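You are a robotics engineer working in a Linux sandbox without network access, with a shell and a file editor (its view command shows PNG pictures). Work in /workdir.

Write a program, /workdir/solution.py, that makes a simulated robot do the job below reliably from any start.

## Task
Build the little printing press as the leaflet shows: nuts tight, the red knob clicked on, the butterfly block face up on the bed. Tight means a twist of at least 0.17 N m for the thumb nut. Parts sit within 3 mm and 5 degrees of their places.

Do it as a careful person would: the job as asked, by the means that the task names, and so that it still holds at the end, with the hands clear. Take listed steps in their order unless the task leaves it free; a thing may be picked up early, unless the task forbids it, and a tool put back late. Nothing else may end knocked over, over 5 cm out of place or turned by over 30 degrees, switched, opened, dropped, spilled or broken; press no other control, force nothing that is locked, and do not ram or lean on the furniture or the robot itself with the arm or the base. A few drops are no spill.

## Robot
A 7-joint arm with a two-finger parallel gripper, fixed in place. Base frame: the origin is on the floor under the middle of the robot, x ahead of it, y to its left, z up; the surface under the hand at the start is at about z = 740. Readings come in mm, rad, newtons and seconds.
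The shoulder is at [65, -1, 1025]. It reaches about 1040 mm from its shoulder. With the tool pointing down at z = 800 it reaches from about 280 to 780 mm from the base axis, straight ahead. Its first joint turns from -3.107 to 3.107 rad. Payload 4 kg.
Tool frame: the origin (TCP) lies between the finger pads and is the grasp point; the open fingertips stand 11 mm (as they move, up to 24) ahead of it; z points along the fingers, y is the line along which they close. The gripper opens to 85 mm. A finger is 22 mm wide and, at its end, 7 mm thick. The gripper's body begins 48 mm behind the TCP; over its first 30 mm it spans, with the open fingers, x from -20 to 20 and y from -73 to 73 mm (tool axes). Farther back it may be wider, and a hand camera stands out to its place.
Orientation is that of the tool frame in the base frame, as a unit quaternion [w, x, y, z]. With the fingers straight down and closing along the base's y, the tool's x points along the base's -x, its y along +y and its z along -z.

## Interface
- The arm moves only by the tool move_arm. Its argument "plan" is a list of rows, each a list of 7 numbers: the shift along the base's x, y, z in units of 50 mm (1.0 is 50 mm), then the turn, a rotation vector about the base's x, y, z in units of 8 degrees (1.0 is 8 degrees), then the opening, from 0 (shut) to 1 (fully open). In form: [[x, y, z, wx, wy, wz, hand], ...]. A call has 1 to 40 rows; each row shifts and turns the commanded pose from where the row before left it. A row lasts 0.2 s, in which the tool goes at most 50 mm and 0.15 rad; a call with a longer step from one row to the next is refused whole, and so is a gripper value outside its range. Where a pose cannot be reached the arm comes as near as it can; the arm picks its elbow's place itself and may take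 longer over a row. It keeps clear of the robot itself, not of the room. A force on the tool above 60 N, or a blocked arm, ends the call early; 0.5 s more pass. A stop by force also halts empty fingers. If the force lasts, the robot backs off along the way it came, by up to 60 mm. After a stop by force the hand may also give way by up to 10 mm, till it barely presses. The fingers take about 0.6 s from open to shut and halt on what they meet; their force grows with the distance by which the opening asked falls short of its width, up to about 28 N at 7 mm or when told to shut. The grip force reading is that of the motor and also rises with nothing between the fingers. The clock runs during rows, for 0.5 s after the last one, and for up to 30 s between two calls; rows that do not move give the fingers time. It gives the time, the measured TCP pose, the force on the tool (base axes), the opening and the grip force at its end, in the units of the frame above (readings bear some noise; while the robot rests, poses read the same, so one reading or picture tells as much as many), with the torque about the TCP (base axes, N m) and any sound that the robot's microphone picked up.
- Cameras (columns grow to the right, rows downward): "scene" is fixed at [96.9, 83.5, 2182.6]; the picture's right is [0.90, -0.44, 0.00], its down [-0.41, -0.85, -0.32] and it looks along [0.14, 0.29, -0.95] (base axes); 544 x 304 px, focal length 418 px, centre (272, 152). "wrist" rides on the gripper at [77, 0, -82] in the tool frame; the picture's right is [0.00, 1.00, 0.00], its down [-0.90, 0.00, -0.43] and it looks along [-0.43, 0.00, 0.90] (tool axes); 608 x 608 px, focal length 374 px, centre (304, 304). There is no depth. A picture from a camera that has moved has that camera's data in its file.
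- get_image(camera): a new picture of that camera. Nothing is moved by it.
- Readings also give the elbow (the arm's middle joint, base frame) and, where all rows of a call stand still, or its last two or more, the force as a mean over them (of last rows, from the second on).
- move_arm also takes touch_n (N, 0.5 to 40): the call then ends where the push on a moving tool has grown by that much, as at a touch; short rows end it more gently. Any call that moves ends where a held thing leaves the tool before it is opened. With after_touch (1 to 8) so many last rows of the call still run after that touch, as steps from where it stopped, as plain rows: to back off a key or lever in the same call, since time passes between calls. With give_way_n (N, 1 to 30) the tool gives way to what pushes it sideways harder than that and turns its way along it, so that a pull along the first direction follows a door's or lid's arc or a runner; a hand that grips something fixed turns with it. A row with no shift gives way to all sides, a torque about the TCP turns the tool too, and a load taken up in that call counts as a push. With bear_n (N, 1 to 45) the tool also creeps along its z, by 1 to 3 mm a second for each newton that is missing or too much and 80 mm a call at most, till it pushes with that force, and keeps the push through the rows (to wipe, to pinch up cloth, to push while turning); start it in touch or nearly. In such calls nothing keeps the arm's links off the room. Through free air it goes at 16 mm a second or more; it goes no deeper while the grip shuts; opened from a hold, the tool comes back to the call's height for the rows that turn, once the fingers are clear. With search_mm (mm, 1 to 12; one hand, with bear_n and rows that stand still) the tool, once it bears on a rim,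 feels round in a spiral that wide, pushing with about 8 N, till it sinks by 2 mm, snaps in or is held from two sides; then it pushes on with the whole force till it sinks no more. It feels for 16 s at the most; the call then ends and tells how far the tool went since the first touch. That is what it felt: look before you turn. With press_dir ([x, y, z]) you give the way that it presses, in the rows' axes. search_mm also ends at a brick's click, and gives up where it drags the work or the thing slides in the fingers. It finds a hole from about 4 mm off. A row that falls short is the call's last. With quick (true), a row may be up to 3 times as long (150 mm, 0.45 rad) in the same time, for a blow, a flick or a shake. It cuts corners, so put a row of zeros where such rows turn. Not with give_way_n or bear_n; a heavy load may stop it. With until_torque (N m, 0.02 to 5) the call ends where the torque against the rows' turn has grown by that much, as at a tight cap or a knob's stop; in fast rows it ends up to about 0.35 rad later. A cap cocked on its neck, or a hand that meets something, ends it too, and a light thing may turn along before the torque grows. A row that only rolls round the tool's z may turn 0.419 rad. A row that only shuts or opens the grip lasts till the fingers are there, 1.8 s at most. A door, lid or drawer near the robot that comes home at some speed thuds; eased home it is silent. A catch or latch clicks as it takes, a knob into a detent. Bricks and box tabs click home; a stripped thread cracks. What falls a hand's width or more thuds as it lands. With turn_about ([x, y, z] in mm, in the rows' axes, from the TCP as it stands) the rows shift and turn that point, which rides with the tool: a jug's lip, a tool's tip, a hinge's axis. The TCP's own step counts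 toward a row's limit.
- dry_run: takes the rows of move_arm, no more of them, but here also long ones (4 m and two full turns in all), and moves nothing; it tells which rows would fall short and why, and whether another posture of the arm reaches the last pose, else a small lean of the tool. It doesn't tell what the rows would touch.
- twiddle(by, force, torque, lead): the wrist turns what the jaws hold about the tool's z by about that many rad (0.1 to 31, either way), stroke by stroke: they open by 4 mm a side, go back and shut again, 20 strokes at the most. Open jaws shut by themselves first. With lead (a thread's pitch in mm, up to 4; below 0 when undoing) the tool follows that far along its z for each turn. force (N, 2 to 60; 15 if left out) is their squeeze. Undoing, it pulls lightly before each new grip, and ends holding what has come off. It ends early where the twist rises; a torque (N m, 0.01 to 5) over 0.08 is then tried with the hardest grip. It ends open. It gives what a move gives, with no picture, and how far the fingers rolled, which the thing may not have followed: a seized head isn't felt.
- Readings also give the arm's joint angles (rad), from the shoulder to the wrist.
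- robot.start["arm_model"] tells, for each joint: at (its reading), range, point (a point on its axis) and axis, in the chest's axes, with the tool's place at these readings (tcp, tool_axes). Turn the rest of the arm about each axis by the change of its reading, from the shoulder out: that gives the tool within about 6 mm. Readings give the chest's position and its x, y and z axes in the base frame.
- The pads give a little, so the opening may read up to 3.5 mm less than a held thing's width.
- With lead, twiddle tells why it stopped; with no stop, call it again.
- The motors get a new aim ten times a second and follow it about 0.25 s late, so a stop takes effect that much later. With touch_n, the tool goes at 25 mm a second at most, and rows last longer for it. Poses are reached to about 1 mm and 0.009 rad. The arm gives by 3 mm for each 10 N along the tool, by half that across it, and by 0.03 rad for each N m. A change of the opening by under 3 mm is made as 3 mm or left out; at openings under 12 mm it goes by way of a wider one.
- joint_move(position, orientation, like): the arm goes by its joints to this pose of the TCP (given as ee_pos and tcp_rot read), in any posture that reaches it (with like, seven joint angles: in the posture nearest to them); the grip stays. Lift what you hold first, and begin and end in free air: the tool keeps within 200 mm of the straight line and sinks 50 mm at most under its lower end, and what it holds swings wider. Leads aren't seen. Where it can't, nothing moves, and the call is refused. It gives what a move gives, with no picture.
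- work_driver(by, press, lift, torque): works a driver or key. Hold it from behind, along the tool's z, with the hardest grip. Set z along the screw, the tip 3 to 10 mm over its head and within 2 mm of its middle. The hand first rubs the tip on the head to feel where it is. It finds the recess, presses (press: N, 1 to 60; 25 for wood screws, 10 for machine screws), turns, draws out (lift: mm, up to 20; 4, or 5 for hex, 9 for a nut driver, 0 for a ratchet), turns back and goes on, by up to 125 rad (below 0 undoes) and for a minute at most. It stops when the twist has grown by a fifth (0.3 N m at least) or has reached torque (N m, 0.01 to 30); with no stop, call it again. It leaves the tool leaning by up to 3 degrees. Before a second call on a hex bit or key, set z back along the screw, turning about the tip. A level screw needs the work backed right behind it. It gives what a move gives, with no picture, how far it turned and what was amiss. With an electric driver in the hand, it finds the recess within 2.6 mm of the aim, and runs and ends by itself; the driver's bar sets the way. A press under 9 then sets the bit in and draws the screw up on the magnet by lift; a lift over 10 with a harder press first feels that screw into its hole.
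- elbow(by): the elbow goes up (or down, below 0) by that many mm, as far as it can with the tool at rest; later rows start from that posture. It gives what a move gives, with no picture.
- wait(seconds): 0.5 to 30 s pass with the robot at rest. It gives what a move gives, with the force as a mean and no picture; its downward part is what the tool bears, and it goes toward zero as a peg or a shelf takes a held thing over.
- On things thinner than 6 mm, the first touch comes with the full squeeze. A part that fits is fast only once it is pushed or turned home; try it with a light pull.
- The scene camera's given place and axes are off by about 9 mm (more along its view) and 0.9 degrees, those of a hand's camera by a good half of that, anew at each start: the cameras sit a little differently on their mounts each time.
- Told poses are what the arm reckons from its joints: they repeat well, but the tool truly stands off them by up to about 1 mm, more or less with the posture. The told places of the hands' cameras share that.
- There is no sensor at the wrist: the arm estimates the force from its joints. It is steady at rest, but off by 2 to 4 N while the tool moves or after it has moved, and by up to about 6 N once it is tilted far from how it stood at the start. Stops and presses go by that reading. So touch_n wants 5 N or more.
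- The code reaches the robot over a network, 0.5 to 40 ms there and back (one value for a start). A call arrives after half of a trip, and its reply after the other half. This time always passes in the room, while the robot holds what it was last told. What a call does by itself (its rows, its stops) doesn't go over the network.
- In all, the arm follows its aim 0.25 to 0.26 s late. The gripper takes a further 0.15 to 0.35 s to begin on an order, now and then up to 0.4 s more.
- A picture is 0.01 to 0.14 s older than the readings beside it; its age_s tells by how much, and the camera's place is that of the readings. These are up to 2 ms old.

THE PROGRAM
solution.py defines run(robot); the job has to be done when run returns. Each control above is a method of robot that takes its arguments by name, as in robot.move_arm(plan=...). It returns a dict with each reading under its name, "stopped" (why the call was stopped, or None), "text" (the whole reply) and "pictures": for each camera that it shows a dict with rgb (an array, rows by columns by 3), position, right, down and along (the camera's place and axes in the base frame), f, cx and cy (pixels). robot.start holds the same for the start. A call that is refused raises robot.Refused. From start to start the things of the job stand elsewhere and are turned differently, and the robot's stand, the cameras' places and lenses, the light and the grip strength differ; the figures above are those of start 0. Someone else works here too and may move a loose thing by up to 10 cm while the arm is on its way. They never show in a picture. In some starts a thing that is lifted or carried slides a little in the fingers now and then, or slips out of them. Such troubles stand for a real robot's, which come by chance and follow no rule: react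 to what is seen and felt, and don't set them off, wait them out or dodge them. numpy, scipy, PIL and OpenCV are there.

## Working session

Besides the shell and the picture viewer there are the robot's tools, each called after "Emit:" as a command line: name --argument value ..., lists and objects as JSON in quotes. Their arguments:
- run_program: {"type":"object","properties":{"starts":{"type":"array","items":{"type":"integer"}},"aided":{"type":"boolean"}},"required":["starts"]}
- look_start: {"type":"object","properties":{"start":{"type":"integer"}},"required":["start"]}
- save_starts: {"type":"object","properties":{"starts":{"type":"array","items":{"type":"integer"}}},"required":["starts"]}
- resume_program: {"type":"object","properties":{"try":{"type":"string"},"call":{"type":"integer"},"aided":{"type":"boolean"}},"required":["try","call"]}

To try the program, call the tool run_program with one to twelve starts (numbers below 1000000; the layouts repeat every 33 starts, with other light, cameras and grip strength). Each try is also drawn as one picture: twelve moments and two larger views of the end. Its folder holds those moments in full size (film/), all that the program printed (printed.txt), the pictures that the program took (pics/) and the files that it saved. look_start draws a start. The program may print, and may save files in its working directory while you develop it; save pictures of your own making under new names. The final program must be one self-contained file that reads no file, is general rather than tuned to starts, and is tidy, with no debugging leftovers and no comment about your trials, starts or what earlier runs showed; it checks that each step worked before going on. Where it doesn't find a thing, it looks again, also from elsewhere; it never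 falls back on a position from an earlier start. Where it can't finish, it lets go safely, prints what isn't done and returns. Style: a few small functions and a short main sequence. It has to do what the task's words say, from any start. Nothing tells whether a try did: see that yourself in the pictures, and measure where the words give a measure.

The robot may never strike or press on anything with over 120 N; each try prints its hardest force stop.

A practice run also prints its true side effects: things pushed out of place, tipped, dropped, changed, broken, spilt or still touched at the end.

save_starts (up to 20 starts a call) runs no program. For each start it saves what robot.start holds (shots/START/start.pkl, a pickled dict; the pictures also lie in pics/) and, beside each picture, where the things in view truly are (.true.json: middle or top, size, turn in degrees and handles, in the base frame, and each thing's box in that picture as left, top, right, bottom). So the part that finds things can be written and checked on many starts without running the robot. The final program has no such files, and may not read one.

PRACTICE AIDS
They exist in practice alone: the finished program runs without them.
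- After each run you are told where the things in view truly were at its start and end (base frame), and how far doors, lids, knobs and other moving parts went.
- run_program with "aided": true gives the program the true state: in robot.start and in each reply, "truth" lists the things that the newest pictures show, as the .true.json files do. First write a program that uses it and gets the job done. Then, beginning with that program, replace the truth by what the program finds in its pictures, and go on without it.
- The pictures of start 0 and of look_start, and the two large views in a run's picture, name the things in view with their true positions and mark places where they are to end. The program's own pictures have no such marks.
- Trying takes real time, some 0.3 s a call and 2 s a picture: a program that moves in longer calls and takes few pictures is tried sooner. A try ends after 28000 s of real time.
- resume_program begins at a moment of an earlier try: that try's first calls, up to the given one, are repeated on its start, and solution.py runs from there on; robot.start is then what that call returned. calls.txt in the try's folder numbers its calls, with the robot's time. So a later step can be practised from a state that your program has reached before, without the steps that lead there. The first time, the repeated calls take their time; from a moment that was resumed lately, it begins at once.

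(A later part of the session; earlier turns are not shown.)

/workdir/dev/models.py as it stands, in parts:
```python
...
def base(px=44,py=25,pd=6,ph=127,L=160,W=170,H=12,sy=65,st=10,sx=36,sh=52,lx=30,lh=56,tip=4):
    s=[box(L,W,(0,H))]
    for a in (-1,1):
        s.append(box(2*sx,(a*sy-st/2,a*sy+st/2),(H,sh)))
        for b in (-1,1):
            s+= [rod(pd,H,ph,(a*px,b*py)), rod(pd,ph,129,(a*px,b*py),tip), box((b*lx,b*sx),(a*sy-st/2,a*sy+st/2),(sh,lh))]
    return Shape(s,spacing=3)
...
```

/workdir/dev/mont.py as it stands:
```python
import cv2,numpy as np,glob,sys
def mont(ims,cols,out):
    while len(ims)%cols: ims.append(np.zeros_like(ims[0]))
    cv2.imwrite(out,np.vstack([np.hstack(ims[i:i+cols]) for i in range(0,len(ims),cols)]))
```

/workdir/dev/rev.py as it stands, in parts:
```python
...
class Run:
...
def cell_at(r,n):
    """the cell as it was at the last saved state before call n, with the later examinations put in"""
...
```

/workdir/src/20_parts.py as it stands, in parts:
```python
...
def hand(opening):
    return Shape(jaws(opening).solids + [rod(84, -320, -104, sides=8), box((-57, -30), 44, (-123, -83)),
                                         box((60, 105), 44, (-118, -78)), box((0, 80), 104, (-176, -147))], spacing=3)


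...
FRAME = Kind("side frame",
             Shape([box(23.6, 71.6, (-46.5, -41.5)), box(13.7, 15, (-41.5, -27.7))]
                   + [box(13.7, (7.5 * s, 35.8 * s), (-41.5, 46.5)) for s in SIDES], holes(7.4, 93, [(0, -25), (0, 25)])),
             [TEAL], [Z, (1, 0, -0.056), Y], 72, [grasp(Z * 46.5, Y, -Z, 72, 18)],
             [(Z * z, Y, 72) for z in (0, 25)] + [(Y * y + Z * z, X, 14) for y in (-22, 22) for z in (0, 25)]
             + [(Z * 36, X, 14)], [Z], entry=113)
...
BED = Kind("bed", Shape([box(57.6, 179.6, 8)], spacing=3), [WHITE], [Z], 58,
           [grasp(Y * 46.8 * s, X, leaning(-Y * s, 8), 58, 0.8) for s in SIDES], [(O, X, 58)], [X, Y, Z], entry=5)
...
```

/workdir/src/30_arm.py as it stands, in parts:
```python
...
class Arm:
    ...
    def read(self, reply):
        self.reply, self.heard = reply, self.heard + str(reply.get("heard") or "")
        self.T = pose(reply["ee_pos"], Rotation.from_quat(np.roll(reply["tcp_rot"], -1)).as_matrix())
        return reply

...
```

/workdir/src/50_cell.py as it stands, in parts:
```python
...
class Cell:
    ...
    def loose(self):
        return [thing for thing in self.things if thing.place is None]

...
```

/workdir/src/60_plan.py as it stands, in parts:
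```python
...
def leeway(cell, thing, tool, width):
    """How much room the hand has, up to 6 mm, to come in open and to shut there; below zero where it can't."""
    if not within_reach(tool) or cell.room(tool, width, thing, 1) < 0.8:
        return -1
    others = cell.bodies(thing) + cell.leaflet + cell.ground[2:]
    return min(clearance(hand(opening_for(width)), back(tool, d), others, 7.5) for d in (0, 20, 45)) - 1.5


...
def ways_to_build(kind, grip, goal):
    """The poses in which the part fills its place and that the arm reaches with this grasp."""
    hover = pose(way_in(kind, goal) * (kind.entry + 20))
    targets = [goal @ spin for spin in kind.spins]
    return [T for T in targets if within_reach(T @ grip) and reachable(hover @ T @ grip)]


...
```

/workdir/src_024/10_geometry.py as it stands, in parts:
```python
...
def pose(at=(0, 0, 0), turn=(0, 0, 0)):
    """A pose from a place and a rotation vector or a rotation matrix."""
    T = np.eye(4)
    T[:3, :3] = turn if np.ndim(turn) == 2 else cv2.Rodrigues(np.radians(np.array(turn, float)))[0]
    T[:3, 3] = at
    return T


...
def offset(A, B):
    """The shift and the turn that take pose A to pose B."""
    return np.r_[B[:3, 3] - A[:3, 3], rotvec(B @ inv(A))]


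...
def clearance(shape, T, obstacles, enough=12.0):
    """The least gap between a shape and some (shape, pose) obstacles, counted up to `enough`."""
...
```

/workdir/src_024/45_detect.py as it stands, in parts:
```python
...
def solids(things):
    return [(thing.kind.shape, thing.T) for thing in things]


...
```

```bash
cd /workdir && cat dev/rev.py dev/calls.py dev/end.py; ls runs | tail -30; grep -n "bed\|shift" runs/025_start259/notes.txt | head -30
```

```text
"""review of a run: overlays of the logged fits"""
import sys,pickle,glob,json;sys.path.insert(0,'/workdir/dev')
from mont import *
for f in sorted(glob.glob('/workdir/src/*.py')): exec(open(f).read())
exec(open('/workdir/dev/hook.py').read().split('class Recorder')[0])
np.set_printoptions(suppress=True,precision=2,linewidth=200)
SH={n:k.shape for n,k in _ALL.items()}; SH['base']=BASE.shape
class Run:
    def __init__(s,name):
        s.dir=glob.glob(f'/workdir/runs/{name}*')[0]; s.log=pickle.load(open(s.dir+'/log.pkl','rb'))
        s.calls={c[0]:c for c in s.log['calls']}; s.fits=s.log['fits']
        pics=sorted(glob.glob(s.dir+'/pics/*_wrist.png'),key=lambda f:int(f.split('/')[-1].split('_')[0]))
        ns=[c[0] for c in s.log['calls'] if c[1]=='get_image' and c[2]['camera']=='wrist']
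        s.ns=ns; s.pics=dict(zip(ns[::-1],pics[::-1])); s.pics[0]=pics[0]
    def picture(s,n):
        f=s.pics[n][:-4]
        j=json.load(open(f+'.json')); 
        p=dict(rgb=cv2.imread(f+'.png')[:,:,::-1].copy())
        p.update(j); return p
    def view(s,n,T=None,skew=np.eye(4)):
        op=[c[3]['opening'] for c in s.log['calls'] if c[0]<=n and 'opening' in c[3]]
        v=View(s.picture(n),skew,op[-1] if op else 85); v.n=n
        if T is not None: v.T=T
        return v
def draw(v,items,centre=None,half=150,size=500):
    c=np.array([304,304]) if centre is None else v.pixels(centre)
    k=size/(2*half); M=np.array([[k,0,size/2-k*c[0]],[0,k,size/2-k*c[1]]])
    im=cv2.warpAffine(np.uint8(v.image[:,:,::-1]),M,(size,size),flags=cv2.INTER_CUBIC)
    for i,(shape,T) in enumerate(items):
        idx=v.outline(shape,T,[o for j,o in enumerate(items) if j!=i])
        for p in v.pixels(apply(T,shape.points[idx])):
            q=M@np.r_[p,1]; cv2.circle(im,(int(q[0]*8),int(q[1]*8)),8,[(0,255,0),(255,0,255),(0,255,255),(255,255,0)][i%4],-1,cv2.LINE_AA,3)
    cv2.putText(im,str(getattr(v,'n','')),(4,16),0,.5,(255,255,255),2);cv2.putText(im,str(getattr(v,'n','')),(4,16),0,.5,(0,0,0),1)
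    return im
def show(run,ns,half=150,size=500,cols=3,out='/workdir/pics/a.png',centre=True):
    ims=[]
    for n in ns:
        fs=[f for f in run.fits if any(m==n for m,_ in f[5])]
        if not fs: ims.append(draw(run.view(n),[],None,304,size)); continue
        v=run.view(n,[T for m,T in fs[-1][5] if m==n][0])
        items=[(SH[f[1]],f[3]) for f in fs if f[1] in SH]
        c=[f[3][:3,3] for f in fs if f[1]!='base']
        ims.append(draw(v,items,c[0] if c and centre else None,half,size))
    mont(ims,cols,out)
def note(*a): print('   note',*a)
def cell_at(r,n):
    """the cell as it was at the last saved state before call n, with the later examinations put in"""
    s=[s for s in r.log['states'] if s['n']<n][-1]; cell=Cell.__new__(Cell); cell.hold=None
    cell.skew,cell.base,cell.wood,cell.leaflet=s['skew'],Thing(BASE,s['base']),s['wood'],[(LEAFLET,s['leaflet'])]; cell.set_board(s['board']); cell.things=[]
    for name,T,place in s['things']: cell.things.append(Thing(_ALL[name],T)); cell.things[-1].place=place
    for f in r.fits:
        if f[0] in('examine','levelled') and s['n']<f[5][0][0]<=n:
            t=min((t for t in cell.loose() if t.kind.name==f[1]),key=lambda t:apart(t.T,f[3])); t.T=upright(t.kind,f[3]); cell.last=t
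    return cell
import sys,pickle,glob,numpy as np
np.set_printoptions(suppress=True,precision=2,linewidth=220)
d=glob.glob(f'/workdir/runs/{sys.argv[1]}*')[0]; L=pickle.load(open(d+'/log.pkl','rb'))
a,b=int(sys.argv[2]),int(sys.argv[3])
for n,name,k,r in L['calls']:
    if a<=n<=b:
        s=f"{n} {name} "+str({x:y for x,y in k.items() if x!='plan'})
        if 'plan' in k: p=k['plan']; s+=f" rows={len(p)} d={p[:,:3].sum(0)*50} w={p[:,3:6].sum(0)*8} op={p[-1,6]*85:.0f}"
        if 'ee_pos' in r: s+=f"\n    t={r['time_s']} p={r['ee_pos']} F={r['contact_force']} M={r.get('moment')} op={r['opening']} gf={r['grasp_force']} q={np.array(r['joint angles'])} stop={r.get('stopped')}"
        print(s)
        if len(sys.argv)>4 and name!='get_image': print('    ',[l for l in r['text'].split('\n') if not l.startswith(('time_s','ee_pos','tcp_rot','contact_force','moment','opening','grasp_force','joint angles','elbow','chest'))])
"""true offsets of the parts from their places, from an aided log"""
import sys,pickle,glob,numpy as np
np.set_printoptions(suppress=True,precision=1,linewidth=200)
PL={'side frame':[(s*44.5,0,811.5) for s in(-1,1)],'bearing block':[(s*44.5,0,846) for s in(-1,1)],'bridge bar':[(s*44.5,0,863) for s in(-1,1)],
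    'drive roller':[(7,0,790)],'top roller':[(0,0,828)],'press bed':[(0,0,809)],'butterfly printing block':[(0,-55,818)],'drive knob':[(65.4,0,790)],
    'thumb nut':[(a*44.5,b*25,874.5) for a in(-1,1) for b in(-1,1)]}
def series(name):
    L=pickle.load(open(glob.glob(f'/workdir/runs/{name}*')[0]+'/log.pkl','rb')); base=None
    for n,ts in L['truth']:
        base=next((t for t in ts or [] if t['name']=='press base'),base)
        if not base: continue
        a=np.radians(base['yaw']); R=np.array([[np.cos(a),np.sin(a),0],[-np.sin(a),np.cos(a),0],[0,0,1]])
        for t in ts or []:
            if t['name'] in PL:
                p=R@(np.array(t['centre'])-(*base['centre'][:2],0)); i=np.argmin([np.linalg.norm(p-q) for q in PL[t['name']]]); d=p-PL[t['name']][i]
                if np.linalg.norm(d)<12: yield n,t['name'],i,d,(t['yaw']-base['yaw']+45)%90-45
if __name__=='__main__':
  for name in sys.argv[1:]:
    last={}; bed=[]
    for n,k,i,d,yaw in series(name):
        last[k,i]=(d,yaw)
        if k=='press bed' and (not bed or abs(bed[-1][1]-d[1])>.25): bed.append((n,round(float(d[1]),1)))
    print(name,'bed y',bed); print('   '+' '.join(f"{k.split()[-1]}{d}{'' if 'nut' in k else round(y)}" for (k,i),(d,y) in last.items()))
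023_start171
023_start172
023_start173
023_start177
023_start178
023_start180
023_start183
023_start188
023_start192
023_start194
024_start198
024_start206
024_start210
024_start213
024_start216
024_start219
024_start221
024_start223
024_start225
024_start227
025_start239
025_start242
025_start245
025_start249
025_start252
025_start256
025_start259
025_start260
025_start261
025_start263
27:103 t230 examine bed bed 0.85 458 [-0.3 -0.8 -0.2] 0
31:107 t266 shift top roller 30 0 0 0
34:127 t302 examine bed bed 0.87 410 [ 0.5  0.4 -0.9] 0
36:127 t302 TROUBLE bed the bed can't be taken
38:151 t386 examine bed bed 0.86 397 [0.2 0.1 0.1] 0
40:151 t386 TROUBLE bed the bed can't be taken
42:175 t471 examine bed bed 0.86 393 [ 0.2  0.3 -0.3] 0
44:175 t471 TROUBLE bed the bed can't be taken
46:199 t542 examine bed bed 0.88 480 [-0.1 -0.2 -0.2] 0
48:199 t542 TROUBLE bed the bed can't be taken
50:223 t615 examine bed bed 0.86 468 [-0.3 -0.4 -0.7] 0
52:223 t615 TROUBLE bed the bed can't be taken
54:247 t691 examine bed bed 0.87 413 [-0.   0.1 -0. ] 0
56:247 t691 TROUBLE bed the bed can't be taken
58:271 t770 examine bed bed 0.86 400 [ 0.1  0.1 -0. ] 0
60:271 t770 TROUBLE bed the bed can't be taken
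62:295 t847 examine bed bed 0.86 396 [-0.  -0.1 -0.2] 0
64:295 t847 TROUBLE bed the bed can't be taken
66:319 t917 examine bed bed 0.86 403 [-0.1 -0.4  0.2] 0
68:319 t917 TROUBLE bed the bed can't be taken
70:343 t990 examine bed bed 0.87 410 [ 0.1 -0.1 -0.3] 0
72:343 t990 TROUBLE bed the bed can't be taken
74:367 t1059 examine bed bed 0.87 406 [-0.1 -0.1 -0.1] 0
76:367 t1059 TROUBLE bed the bed can't be taken
```

```bash
cd /workdir && cat > dev/t_bed.py <<'EOF'
exec(open('/workdir/dev/rev.py').read())
for name in ('025_start259','025_start239','025_start245','025_start260','025_start242'):
    r=Run(name)
    ns=[int(l.split()[0]) for l in r.log['notes'] if 'examine bed' in l][:2]
    for n in ns:
        cell=cell_at(r,n); bed=[t for t in cell.loose() if t.kind is BED][0]; goal=cell.base.T@pose((0,0,60))
        print(name,n,[ (t.kind.name, np.round(offset(t.place,inv(cell.base.T)@t.T),1)) for t in cell.things if t.place is not None and t.kind is FRAME])
        for grip in BED.grasps:
            ts=ways_to_build(BED,grip,goal)
            print('   leeway',round(leeway(cell,bed,bed.T@grip,58),1),[ [round(clearance(hand(64),U@grip,[o],5),1) for o in solids([cell.base]+[t for t in cell.things if t.place is not None])] for U in ts])
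EOF
OMP_NUM_THREADS=1 python dev/t_bed.py
```

```text
025_start259 103 [('side frame', array([ 0.5,  0.3, -0.3,  0.2, -0.5,  0.3])), ('side frame', array([ 0.1, -1. , -0.5, -0.3, -0.3, -0.5]))]
   leeway 6.0 [[np.float64(1.8), np.float64(0.6), np.float64(-0.7), 5]]
   leeway 6.0 [[np.float64(1.8), np.float64(0.6), np.float64(-0.7), 5], [np.float64(1.8), np.float64(-0.2), np.float64(1.1), 5]]
   leeway 5.8 [[np.float64(1.8), np.float64(-0.2), np.float64(1.1), 5], [np.float64(1.8), np.float64(0.6), np.float64(-0.7), 5]]
   leeway 5.8 [[np.float64(1.8), np.float64(0.6), np.float64(-0.7), 5]]
025_start259 127 [('side frame', array([ 0.5,  0.3, -0.3,  0.2, -0.5,  0.3])), ('side frame', array([ 0.1, -1. , -0.5, -0.3, -0.3, -0.5]))]
   leeway 6.0 [[np.float64(1.8), np.float64(0.6), np.float64(-0.7), 5]]
   leeway 6.0 [[np.float64(1.8), np.float64(0.6), np.float64(-0.7), 5], [np.float64(1.8), np.float64(-0.2), np.float64(1.1), 5]]
   leeway 5.9 [[np.float64(1.8), np.float64(-0.2), np.float64(1.1), 5], [np.float64(1.8), np.float64(0.6), np.float64(-0.7), 5]]
   leeway 5.9 [[np.float64(1.8), np.float64(0.6), np.float64(-0.7), 5]]
025_start239 135 [('side frame', array([ 0.3,  0.2, -0.7, -0.1, -0. , -0.1])), ('side frame', array([ 1.1, -0.4, -0.5, -0.2, -0.1, -0. ]))]
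   leeway -1 [[np.float64(1.8), np.float64(0.4), np.float64(-0.2), 5], [np.float64(1.8), np.float64(-0.0), np.float64(0.6), 5]]
   leeway -1 [[np.float64(1.8), np.float64(0.4), np.float64(-0.2), 5], [np.float64(1.8), np.float64(-0.0), np.float64(0.6), 5]]
   leeway 6.0 [[np.float64(1.8), np.float64(-0.0), np.float64(0.6), 5], [np.float64(1.8), np.float64(0.4), np.float64(-0.2), 5]]
   leeway 6.0 [[np.float64(1.8), np.float64(-0.0), np.float64(0.6), 5], [np.float64(1.8), np.float64(0.4), np.float64(-0.2), 5]]
025_start239 159 [('side frame', array([ 0.3,  0.2, -0.7, -0.1, -0. , -0.1])), ('side frame', array([ 1.1, -0.4, -0.5, -0.2, -0.1, -0. ]))]
   leeway 6.0 [[np.float64(1.8), np.float64(0.4), np.float64(-0.2), 5], [np.float64(1.8), np.float64(-0.0), np.float64(0.6), 5]]
   leeway 6.0 [[np.float64(1.8), np.float64(0.4), np.float64(-0.2), 5], [np.float64(1.8), np.float64(-0.0), np.float64(0.6), 5]]
   leeway -1 [[np.float64(1.8), np.float64(-0.0), np.float64(0.6), 5], [np.float64(1.8), np.float64(0.4), np.float64(-0.2), 5]]
   leeway -1 [[np.float64(1.8), np.float64(-0.0), np.float64(0.6), 5], [np.float64(1.8), np.float64(0.4), np.float64(-0.2), 5]]
025_start245 129 [('side frame', array([ 0.1, -0.3, -0.7, -0. , -0.3,  0.2])), ('side frame', array([ 0.1, -0.5, -0.7, -0.1,  0.4,  0.1]))]
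   leeway -1 [[np.float64(1.8), np.float64(-0.1), np.float64(-0.3), 5]]
   leeway 6.0 []
   leeway 6.0 []
   leeway 6.0 [[np.float64(1.8), np.float64(-0.1), np.float64(-0.3), 5]]
025_start245 157 [('side frame', array([ 0.1, -0.3, -0.7, -0. , -0.3,  0.2])), ('side frame', array([ 0.1, -0.5, -0.7, -0.1,  0.4,  0.1]))]
   leeway -1 [[np.float64(1.8), np.float64(-0.1), np.float64(-0.3), 5]]
   leeway 6.0 []
   leeway 6.0 []
   leeway 6.0 [[np.float64(1.8), np.float64(-0.1), np.float64(-0.3), 5]]
025_start260 103 [('side frame', array([ 0.3,  0.2, -0.6,  0.3, -0. ,  0.1])), ('side frame', array([ 0.2,  0.6, -0.3,  0.2, -0.3,  0.1]))]
   leeway 6.0 [[np.float64(1.8), np.float64(0.4), np.float64(0.8), 5], [np.float64(1.8), np.float64(-0.0), np.float64(-0.4), 5]]
   leeway 6.0 [[np.float64(1.8), np.float64(0.4), np.float64(0.8), 5], [np.float64(1.8), np.float64(-0.0), np.float64(-0.4), 5]]
   leeway 6.0 [[np.float64(1.8), np.float64(-0.0), np.float64(-0.4), 5], [np.float64(1.8), np.float64(0.4), np.float64(0.8), 5]]
   leeway 6.0 [[np.float64(1.8), np.float64(-0.0), np.float64(-0.4), 5], [np.float64(1.8), np.float64(0.4), np.float64(0.8), 5]]
025_start260 135 [('side frame', array([ 0.3,  0.2, -0.6,  0.3, -0. ,  0.1])), ('side frame', array([ 0.2,  0.6, -0.3,  0.2, -0.3,  0.1]))]
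   leeway -1 [[np.float64(1.8), np.float64(0.4), np.float64(0.8), 5], [np.float64(1.8), np.float64(-0.0), np.float64(-0.4), 5]]
   leeway -1 [[np.float64(1.8), np.float64(0.4), np.float64(0.8), 5], [np.float64(1.8), np.float64(-0.0), np.float64(-0.4), 5]]
   leeway -1 [[np.float64(1.8), np.float64(-0.0), np.float64(-0.4), 5], [np.float64(1.8), np.float64(0.4), np.float64(0.8), 5]]
   leeway -1 [[np.float64(1.8), np.float64(-0.0), np.float64(-0.4), 5], [np.float64(1.8), np.float64(0.4), np.float64(0.8), 5]]
025_start242 126 [('side frame', array([ 0.3,  0.5, -0.7,  0.2, -0.2,  0.4])), ('side frame', array([ 0.1,  0.1, -0.4,  0. , -0.1, -0.8]))]
   leeway -1 [[np.float64(1.8), np.float64(0.6), np.float64(0.2), 5]]
   leeway 6.0 [[np.float64(1.8), np.float64(-0.2), np.float64(0.2), 5]]
   leeway 6.0 [[np.float64(1.8), np.float64(-0.2), np.float64(0.2), 5]]
   leeway 6.0 [[np.float64(1.8), np.float64(0.6), np.float64(0.2), 5]]
```

```bash
cd /workdir && grep -n "twiddle\|TROUBLE\|PROBE" runs/025_start249/notes.txt | head -60; for s in 242 252 256 260 261 263; do echo == $s; grep "twiddle" runs/025_start$s/notes.txt | awk '{printf "%s:%s,%s,z%s  ", $1,$4,$5,$8} END {print ""}'; done
```

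```text
63:208 t415 TROUBLE bearing block the fingers missed the bearing block
119:412 t826 twiddle 15.882 False [341.3, 460.0, 895.5] 
120:415 t895 twiddle 16.406 False [340.1, 460.2, 896.0] 
121:418 t930 twiddle 5.411 True [340.6, 460.0, 895.4] 
122:435 t946 PROBE [0.23, 0.16, 0.11, 0.13, 0.16, 0.12, 0.18, 0.15, 0.13, 0.1, 0.11, 0.0, 0.05]
123:441 t982 twiddle 1.85 True [339.7, 460.5, 896.9] 
134:472 t1095 twiddle 15.882 False [438.3, 432.6, 894.3] 
135:475 t1165 twiddle 16.232 False [438.4, 432.6, 896.2] 
139:480 t1234 TROUBLE thumb nut the arm didn't get to its aim
143:509 t1351 twiddle 12.758 False [441.7, 429.2, 895.9] 
144:512 t1368 twiddle 0.681 True [442.5, 430.0, 897.4] 
151:530 t1401 TROUBLE thumb nut stopped in row 1: the held thing left the tool; the commanded pose is now the measured one
157:566 t1455 TROUBLE thumb nut stopped in row 1: the held thing left the tool; the commanded pose is now the measured one
163:604 t1516 TROUBLE thumb nut stopped in row 7: the held thing left the tool; the commanded pose is now the measured one
171:650 t1650 twiddle 15.882 False [382.1, 495.0, 895.3] 
172:653 t1720 twiddle 16.232 False [380.6, 494.9, 894.8] 
173:656 t1776 twiddle 6.702 True [381.8, 493.7, 895.8] 
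182:685 t1886 twiddle 16.057 False [405.0, 395.1, 895.9] 
183:688 t1956 twiddle 16.406 False [405.1, 396.1, 896.4] 
184:691 t2020 twiddle 8.029 False [392.9, 401.1, 889.8] 
188:694 t2024 TROUBLE thumb nut the arm didn't get to its aim
191:722 t2080 twiddle 0.0 False [417.6, 434.7, 902.3] 
192:723 t2082 TROUBLE thumb nut a thumb nut doesn't come tight
195:749 t2135 TROUBLE thumb nut the thumb nut is no longer where it was
198:776 t2185 TROUBLE thumb nut the thumb nut is no longer where it was
201:804 t2234 TROUBLE thumb nut the thumb nut is no longer where it was
204:832 t2283 TROUBLE thumb nut the thumb nut is no longer where it was
207:860 t2334 TROUBLE thumb nut the thumb nut is no longer where it was
210:888 t2396 TROUBLE thumb nut the thumb nut is no longer where it was
213:918 t2450 TROUBLE thumb nut the thumb nut is no longer where it was
216:946 t2500 TROUBLE thumb nut the thumb nut is no longer where it was
219:974 t2549 TROUBLE thumb nut the thumb nut is no longer where it was
== 242
368:15.708,False,z895.5]  371:16.232,False,z895.0]  374:5.637,True,z896.3]  397:0.035,True,z897.1]  426:15.533,False,z895.9]  429:16.232,False,z895.7]  432:6.144,True,z895.9]  461:15.533,False,z895.1]  464:16.232,False,z895.2]  467:6.144,True,z895.2]  520:15.708,False,z894.6]  523:16.232,False,z896.1]  526:6.126,True,z895.6]  
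== 252
279:15.708,False,z895.6]  282:16.232,False,z894.6]  285:6.144,True,z895.5]  308:6.213,False,z896.8]  311:0.017,True,z898.1]  364:16.057,False,z894.1]  367:16.406,False,z895.9]  370:9.006,False,z894.7]  373:4.608,True,z895.9]  402:15.708,False,z893.5]  405:16.232,False,z895.6]  408:11.938,False,z893.9]  411:5.585,True,z894.7]  440:16.057,False,z895.3]  443:16.406,False,z896.1]  446:10.088,False,z895.2]  449:0.297,True,z894.9]  
== 256
279:16.406,False,z895.0]  282:16.406,False,z895.8]  285:4.974,True,z894.4]  308:0.035,True,z897.9]  337:16.755,False,z894.6]  340:16.406,False,z896.4]  343:5.114,True,z894.3]  372:16.406,False,z895.6]  375:16.406,False,z894.6]  378:4.974,True,z895.3]  407:16.755,False,z895.7]  410:16.406,False,z895.7]  413:5.201,True,z894.6]  
== 260
435:16.057,False,z894.6]  438:16.232,False,z894.4]  441:8.343,False,z896.1]  444:4.887,True,z894.9]  467:0.035,True,z897.2]  496:16.232,False,z894.9]  499:16.406,False,z895.7]  502:6.056,True,z894.1]  531:16.057,False,z895.2]  534:16.406,False,z896.2]  537:5.411,True,z895.6]  724:16.232,False,z895.0]  727:16.406,False,z894.2]  730:10.036,False,z894.2]  733:1.326,True,z894.8]  
== 261
303:16.581,False,z895.5]  306:16.406,False,z896.4]  309:4.957,True,z895.2]  332:0.367,True,z898.3]  483:16.581,False,z894.2]  486:16.406,False,z895.5]  489:4.957,True,z894.5]  518:16.406,False,z895.2]  521:16.406,False,z895.2]  524:4.957,True,z894.9]  577:16.755,False,z895.6]  580:16.406,False,z895.1]  583:4.957,True,z895.4]  
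== 263
368:15.882,False,z894.7]  371:16.232,False,z896.9]  374:6.685,True,z894.9]  397:10.14,True,z896.1]  453:15.533,False,z897.2]  456:16.232,False,z895.0]  459:10.332,False,z894.8]  462:0.681,True,z895.3]  525:15.533,False,z895.6]  528:16.232,False,z895.5]  531:8.098,True,z894.7]  584:15.882,False,z896.2]  587:16.232,False,z895.9]  590:9.477,False,z894.2]  593:5.393,True,z893.7]  
```

```bash
cd /workdir && python - <<'EOF'
import pickle,glob
for s in ('249','242'):
    L=pickle.load(open(f'runs/025_start{s}/log.pkl','rb'))
    k=0
    for n,name,a,r in L['calls']:
        if name=='twiddle':
            k+=1
            if k<=7: print(s,n,a,[l for l in r['text'].split('\n') if not l.startswith(('elbow','chest','tcp_rot'))])
EOF
```

```text
249 411 {'by': 31, 'lead': 1, 'torque': 0.3} ['time_s: 819.5', 'ee_pos: [340.8, 460.2, 895.9]', 'contact_force: [1.8, -0.1, 2.1]', 'mean force: [1.8, -0.18, 2.04]', 'moment: [0.07, 0.21, -0.07]', 'opening: 34.4', 'grasp_force: 0.1', 'joint angles: [1.363, 0.723, 0.618, 1.414, -0.443, 1.141, -2.978]', 'fingers rolled: 15.882', 'strokes: 6']
249 414 {'by': 31, 'lead': 1, 'torque': 0.3} ['time_s: 888.6', 'ee_pos: [340.6, 460.1, 895.8]', 'contact_force: [2.1, 0.2, 1.1]', 'mean force: [2.13, 0.05, 1.09]', 'moment: [-0.03, 0.26, -0.13]', 'opening: 34.4', 'grasp_force: 0.1', 'joint angles: [1.36, 0.714, 0.599, 1.422, -0.421, 1.122, -3.054]', 'fingers rolled: 16.406', 'strokes: 6']
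249 417 {'by': 31, 'lead': 1, 'torque': 0.3} ['time_s: 926.2', 'ee_pos: [340.4, 460.0, 896.0]', 'contact_force: [1.7, -1.2, 0.2]', 'mean force: [1.75, -1.14, 0.25]', 'moment: [0.24, 0.22, -0.02]', 'opening: 34.4', 'grasp_force: 0.0', 'joint angles: [1.168, 0.674, 0.253, 1.401, -0.178, 1.086, -1.78]', 'fingers rolled: 5.411', 'strokes: 4', 'stopped: the twist at the wrist rose to the torque asked for']
249 440 {'by': 31, 'lead': 1, 'torque': 0.3} ['time_s: 978.2', 'ee_pos: [339.7, 460.6, 897.0]', 'contact_force: [0.6, -0.2, 0.7]', 'mean force: [0.76, -0.21, 0.74]', 'moment: [0.17, 0.01, 0.01]', 'opening: 34.4', 'grasp_force: 0.1', 'joint angles: [1.169, 0.668, 0.251, 1.408, -0.175, 1.077, -1.836]', 'fingers rolled: 1.85', 'strokes: 4', 'stopped: the twist at the wrist rose to the torque asked for']
249 471 {'by': 31, 'lead': 1, 'torque': 0.3} ['time_s: 1089.2', 'ee_pos: [438.8, 432.5, 894.0]', 'contact_force: [1.8, -0.1, 0.8]', 'mean force: [1.82, -0.07, 0.79]', 'moment: [0.14, 0.27, 0.12]', 'opening: 34.8', 'grasp_force: 0.1', 'joint angles: [1.155, 0.792, 0.6, 1.272, -0.449, 1.196, -3.005]', 'fingers rolled: 15.882', 'strokes: 6']
249 474 {'by': 31, 'lead': 1, 'torque': 0.3} ['time_s: 1158.7', 'ee_pos: [438.5, 432.4, 896.7]', 'contact_force: [1.7, -0.4, 0.2]', 'mean force: [1.75, -0.32, 0.2]', 'moment: [0.18, 0.26, -0.03]', 'opening: 34.4', 'grasp_force: 0.0', 'joint angles: [1.145, 0.789, 0.574, 1.26, -0.417, 1.203, -2.901]', 'fingers rolled: 16.232', 'strokes: 6']
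249 477 {'by': 31, 'lead': 1, 'torque': 0.3} ['time_s: 1229.7', 'ee_pos: [424.3, 443.9, 887.1]', 'contact_force: [1.5, -1.0, 0.9]', 'mean force: [1.36, -1.07, 0.86]', 'moment: [0.39, 0.26, 0.02]', 'opening: 0.0', 'grasp_force: 23.3', 'joint angles: [1.161, 0.792, 0.553, 1.278, -0.429, 1.176, 1.681]', 'fingers rolled: 8.029', 'strokes: 6', 'stopped: the grip shut on nothing']
242 367 {'by': 31, 'lead': 1, 'torque': 0.3} ['time_s: 734.5', 'ee_pos: [412.5, 465.5, 895.5]', 'contact_force: [1.0, -1.5, 0.8]', 'mean force: [1.05, -1.63, 0.73]', 'moment: [0.26, 0.22, -0.06]', 'opening: 34.8', 'grasp_force: 0.2', 'joint angles: [1.175, 0.806, 0.527, 1.21, -0.408, 1.227, -2.873]', 'fingers rolled: 15.708', 'strokes: 6']
242 370 {'by': 31, 'lead': 1, 'torque': 0.3} ['time_s: 803.8', 'ee_pos: [411.9, 465.6, 894.6]', 'contact_force: [1.6, -1.0, 0.2]', 'mean force: [1.41, -1.04, 0.19]', 'moment: [0.11, 0.27, -0.14]', 'opening: 34.8', 'grasp_force: 0.1', 'joint angles: [1.19, 0.81, 0.543, 1.213, -0.403, 1.223, -2.878]', 'fingers rolled: 16.232', 'strokes: 6']
242 373 {'by': 31, 'lead': 1, 'torque': 0.3} ['time_s: 841.9', 'ee_pos: [411.9, 466.3, 896.2]', 'contact_force: [1.1, -0.7, 1.1]', 'mean force: [1.04, -0.66, 1.09]', 'moment: [0.15, 0.26, -0.19]', 'opening: 34.5', 'grasp_force: 0.0', 'joint angles: [1.061, 0.775, 0.279, 1.206, -0.215, 1.185, -1.923]', 'fingers rolled: 5.637', 'strokes: 4', 'stopped: the twist at the wrist rose to the torque asked for']
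242 396 {'by': 31, 'lead': 1, 'torque': 0.3} ['time_s: 882.3', 'ee_pos: [411.4, 464.8, 897.4]', 'contact_force: [2.2, -1.6, 0.4]', 'mean force: [2.12, -1.57, 0.51]', 'moment: [0.25, 0.35, 0.01]', 'opening: 34.8', 'grasp_force: 0.1', 'joint angles: [0.833, 0.78, -0.178, 1.189, 0.134, 1.187, -0.274]', 'fingers rolled: 0.035', 'strokes: 2', 'stopped: the twist at the wrist rose to the torque asked for']
242 425 {'by': 31, 'lead': 1, 'torque': 0.3} ['time_s: 991.9', 'ee_pos: [510.1, 437.3, 896.3]', 'contact_force: [0.0, -1.3, 0.9]', 'mean force: [-0.05, -1.5, 0.86]', 'moment: [0.39, 0.04, 0.01]', 'opening: 34.8', 'grasp_force: 0.0', 'joint angles: [0.953, 0.92, 0.475, 0.948, -0.386, 1.365, -2.756]', 'fingers rolled: 15.533', 'strokes: 6']
242 428 {'by': 31, 'lead': 1, 'torque': 0.3} ['time_s: 1061.2', 'ee_pos: [510.8, 437.9, 895.7]', 'contact_force: [0.8, -0.5, 0.3]', 'mean force: [0.92, -0.51, 0.08]', 'moment: [0.13, 0.18, 0.01]', 'opening: 34.5', 'grasp_force: 0.1', 'joint angles: [0.969, 0.911, 0.504, 0.977, -0.412, 1.339, -2.857]', 'fingers rolled: 16.232', 'strokes: 6']
242 431 {'by': 31, 'lead': 1, 'torque': 0.3} ['time_s: 1098.7', 'ee_pos: [510.3, 437.5, 895.7]', 'contact_force: [-0.1, -1.4, 1.0]', 'mean force: [0.27, -1.38, 0.98]', 'moment: [0.25, 0.05, -0.08]', 'opening: 34.5', 'grasp_force: 0.0', 'joint angles: [0.846, 0.888, 0.192, 0.962, -0.157, 1.307, -1.513]', 'fingers rolled: 6.144', 'strokes: 4', 'stopped: the twist at the wrist rose to the torque asked for']
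```

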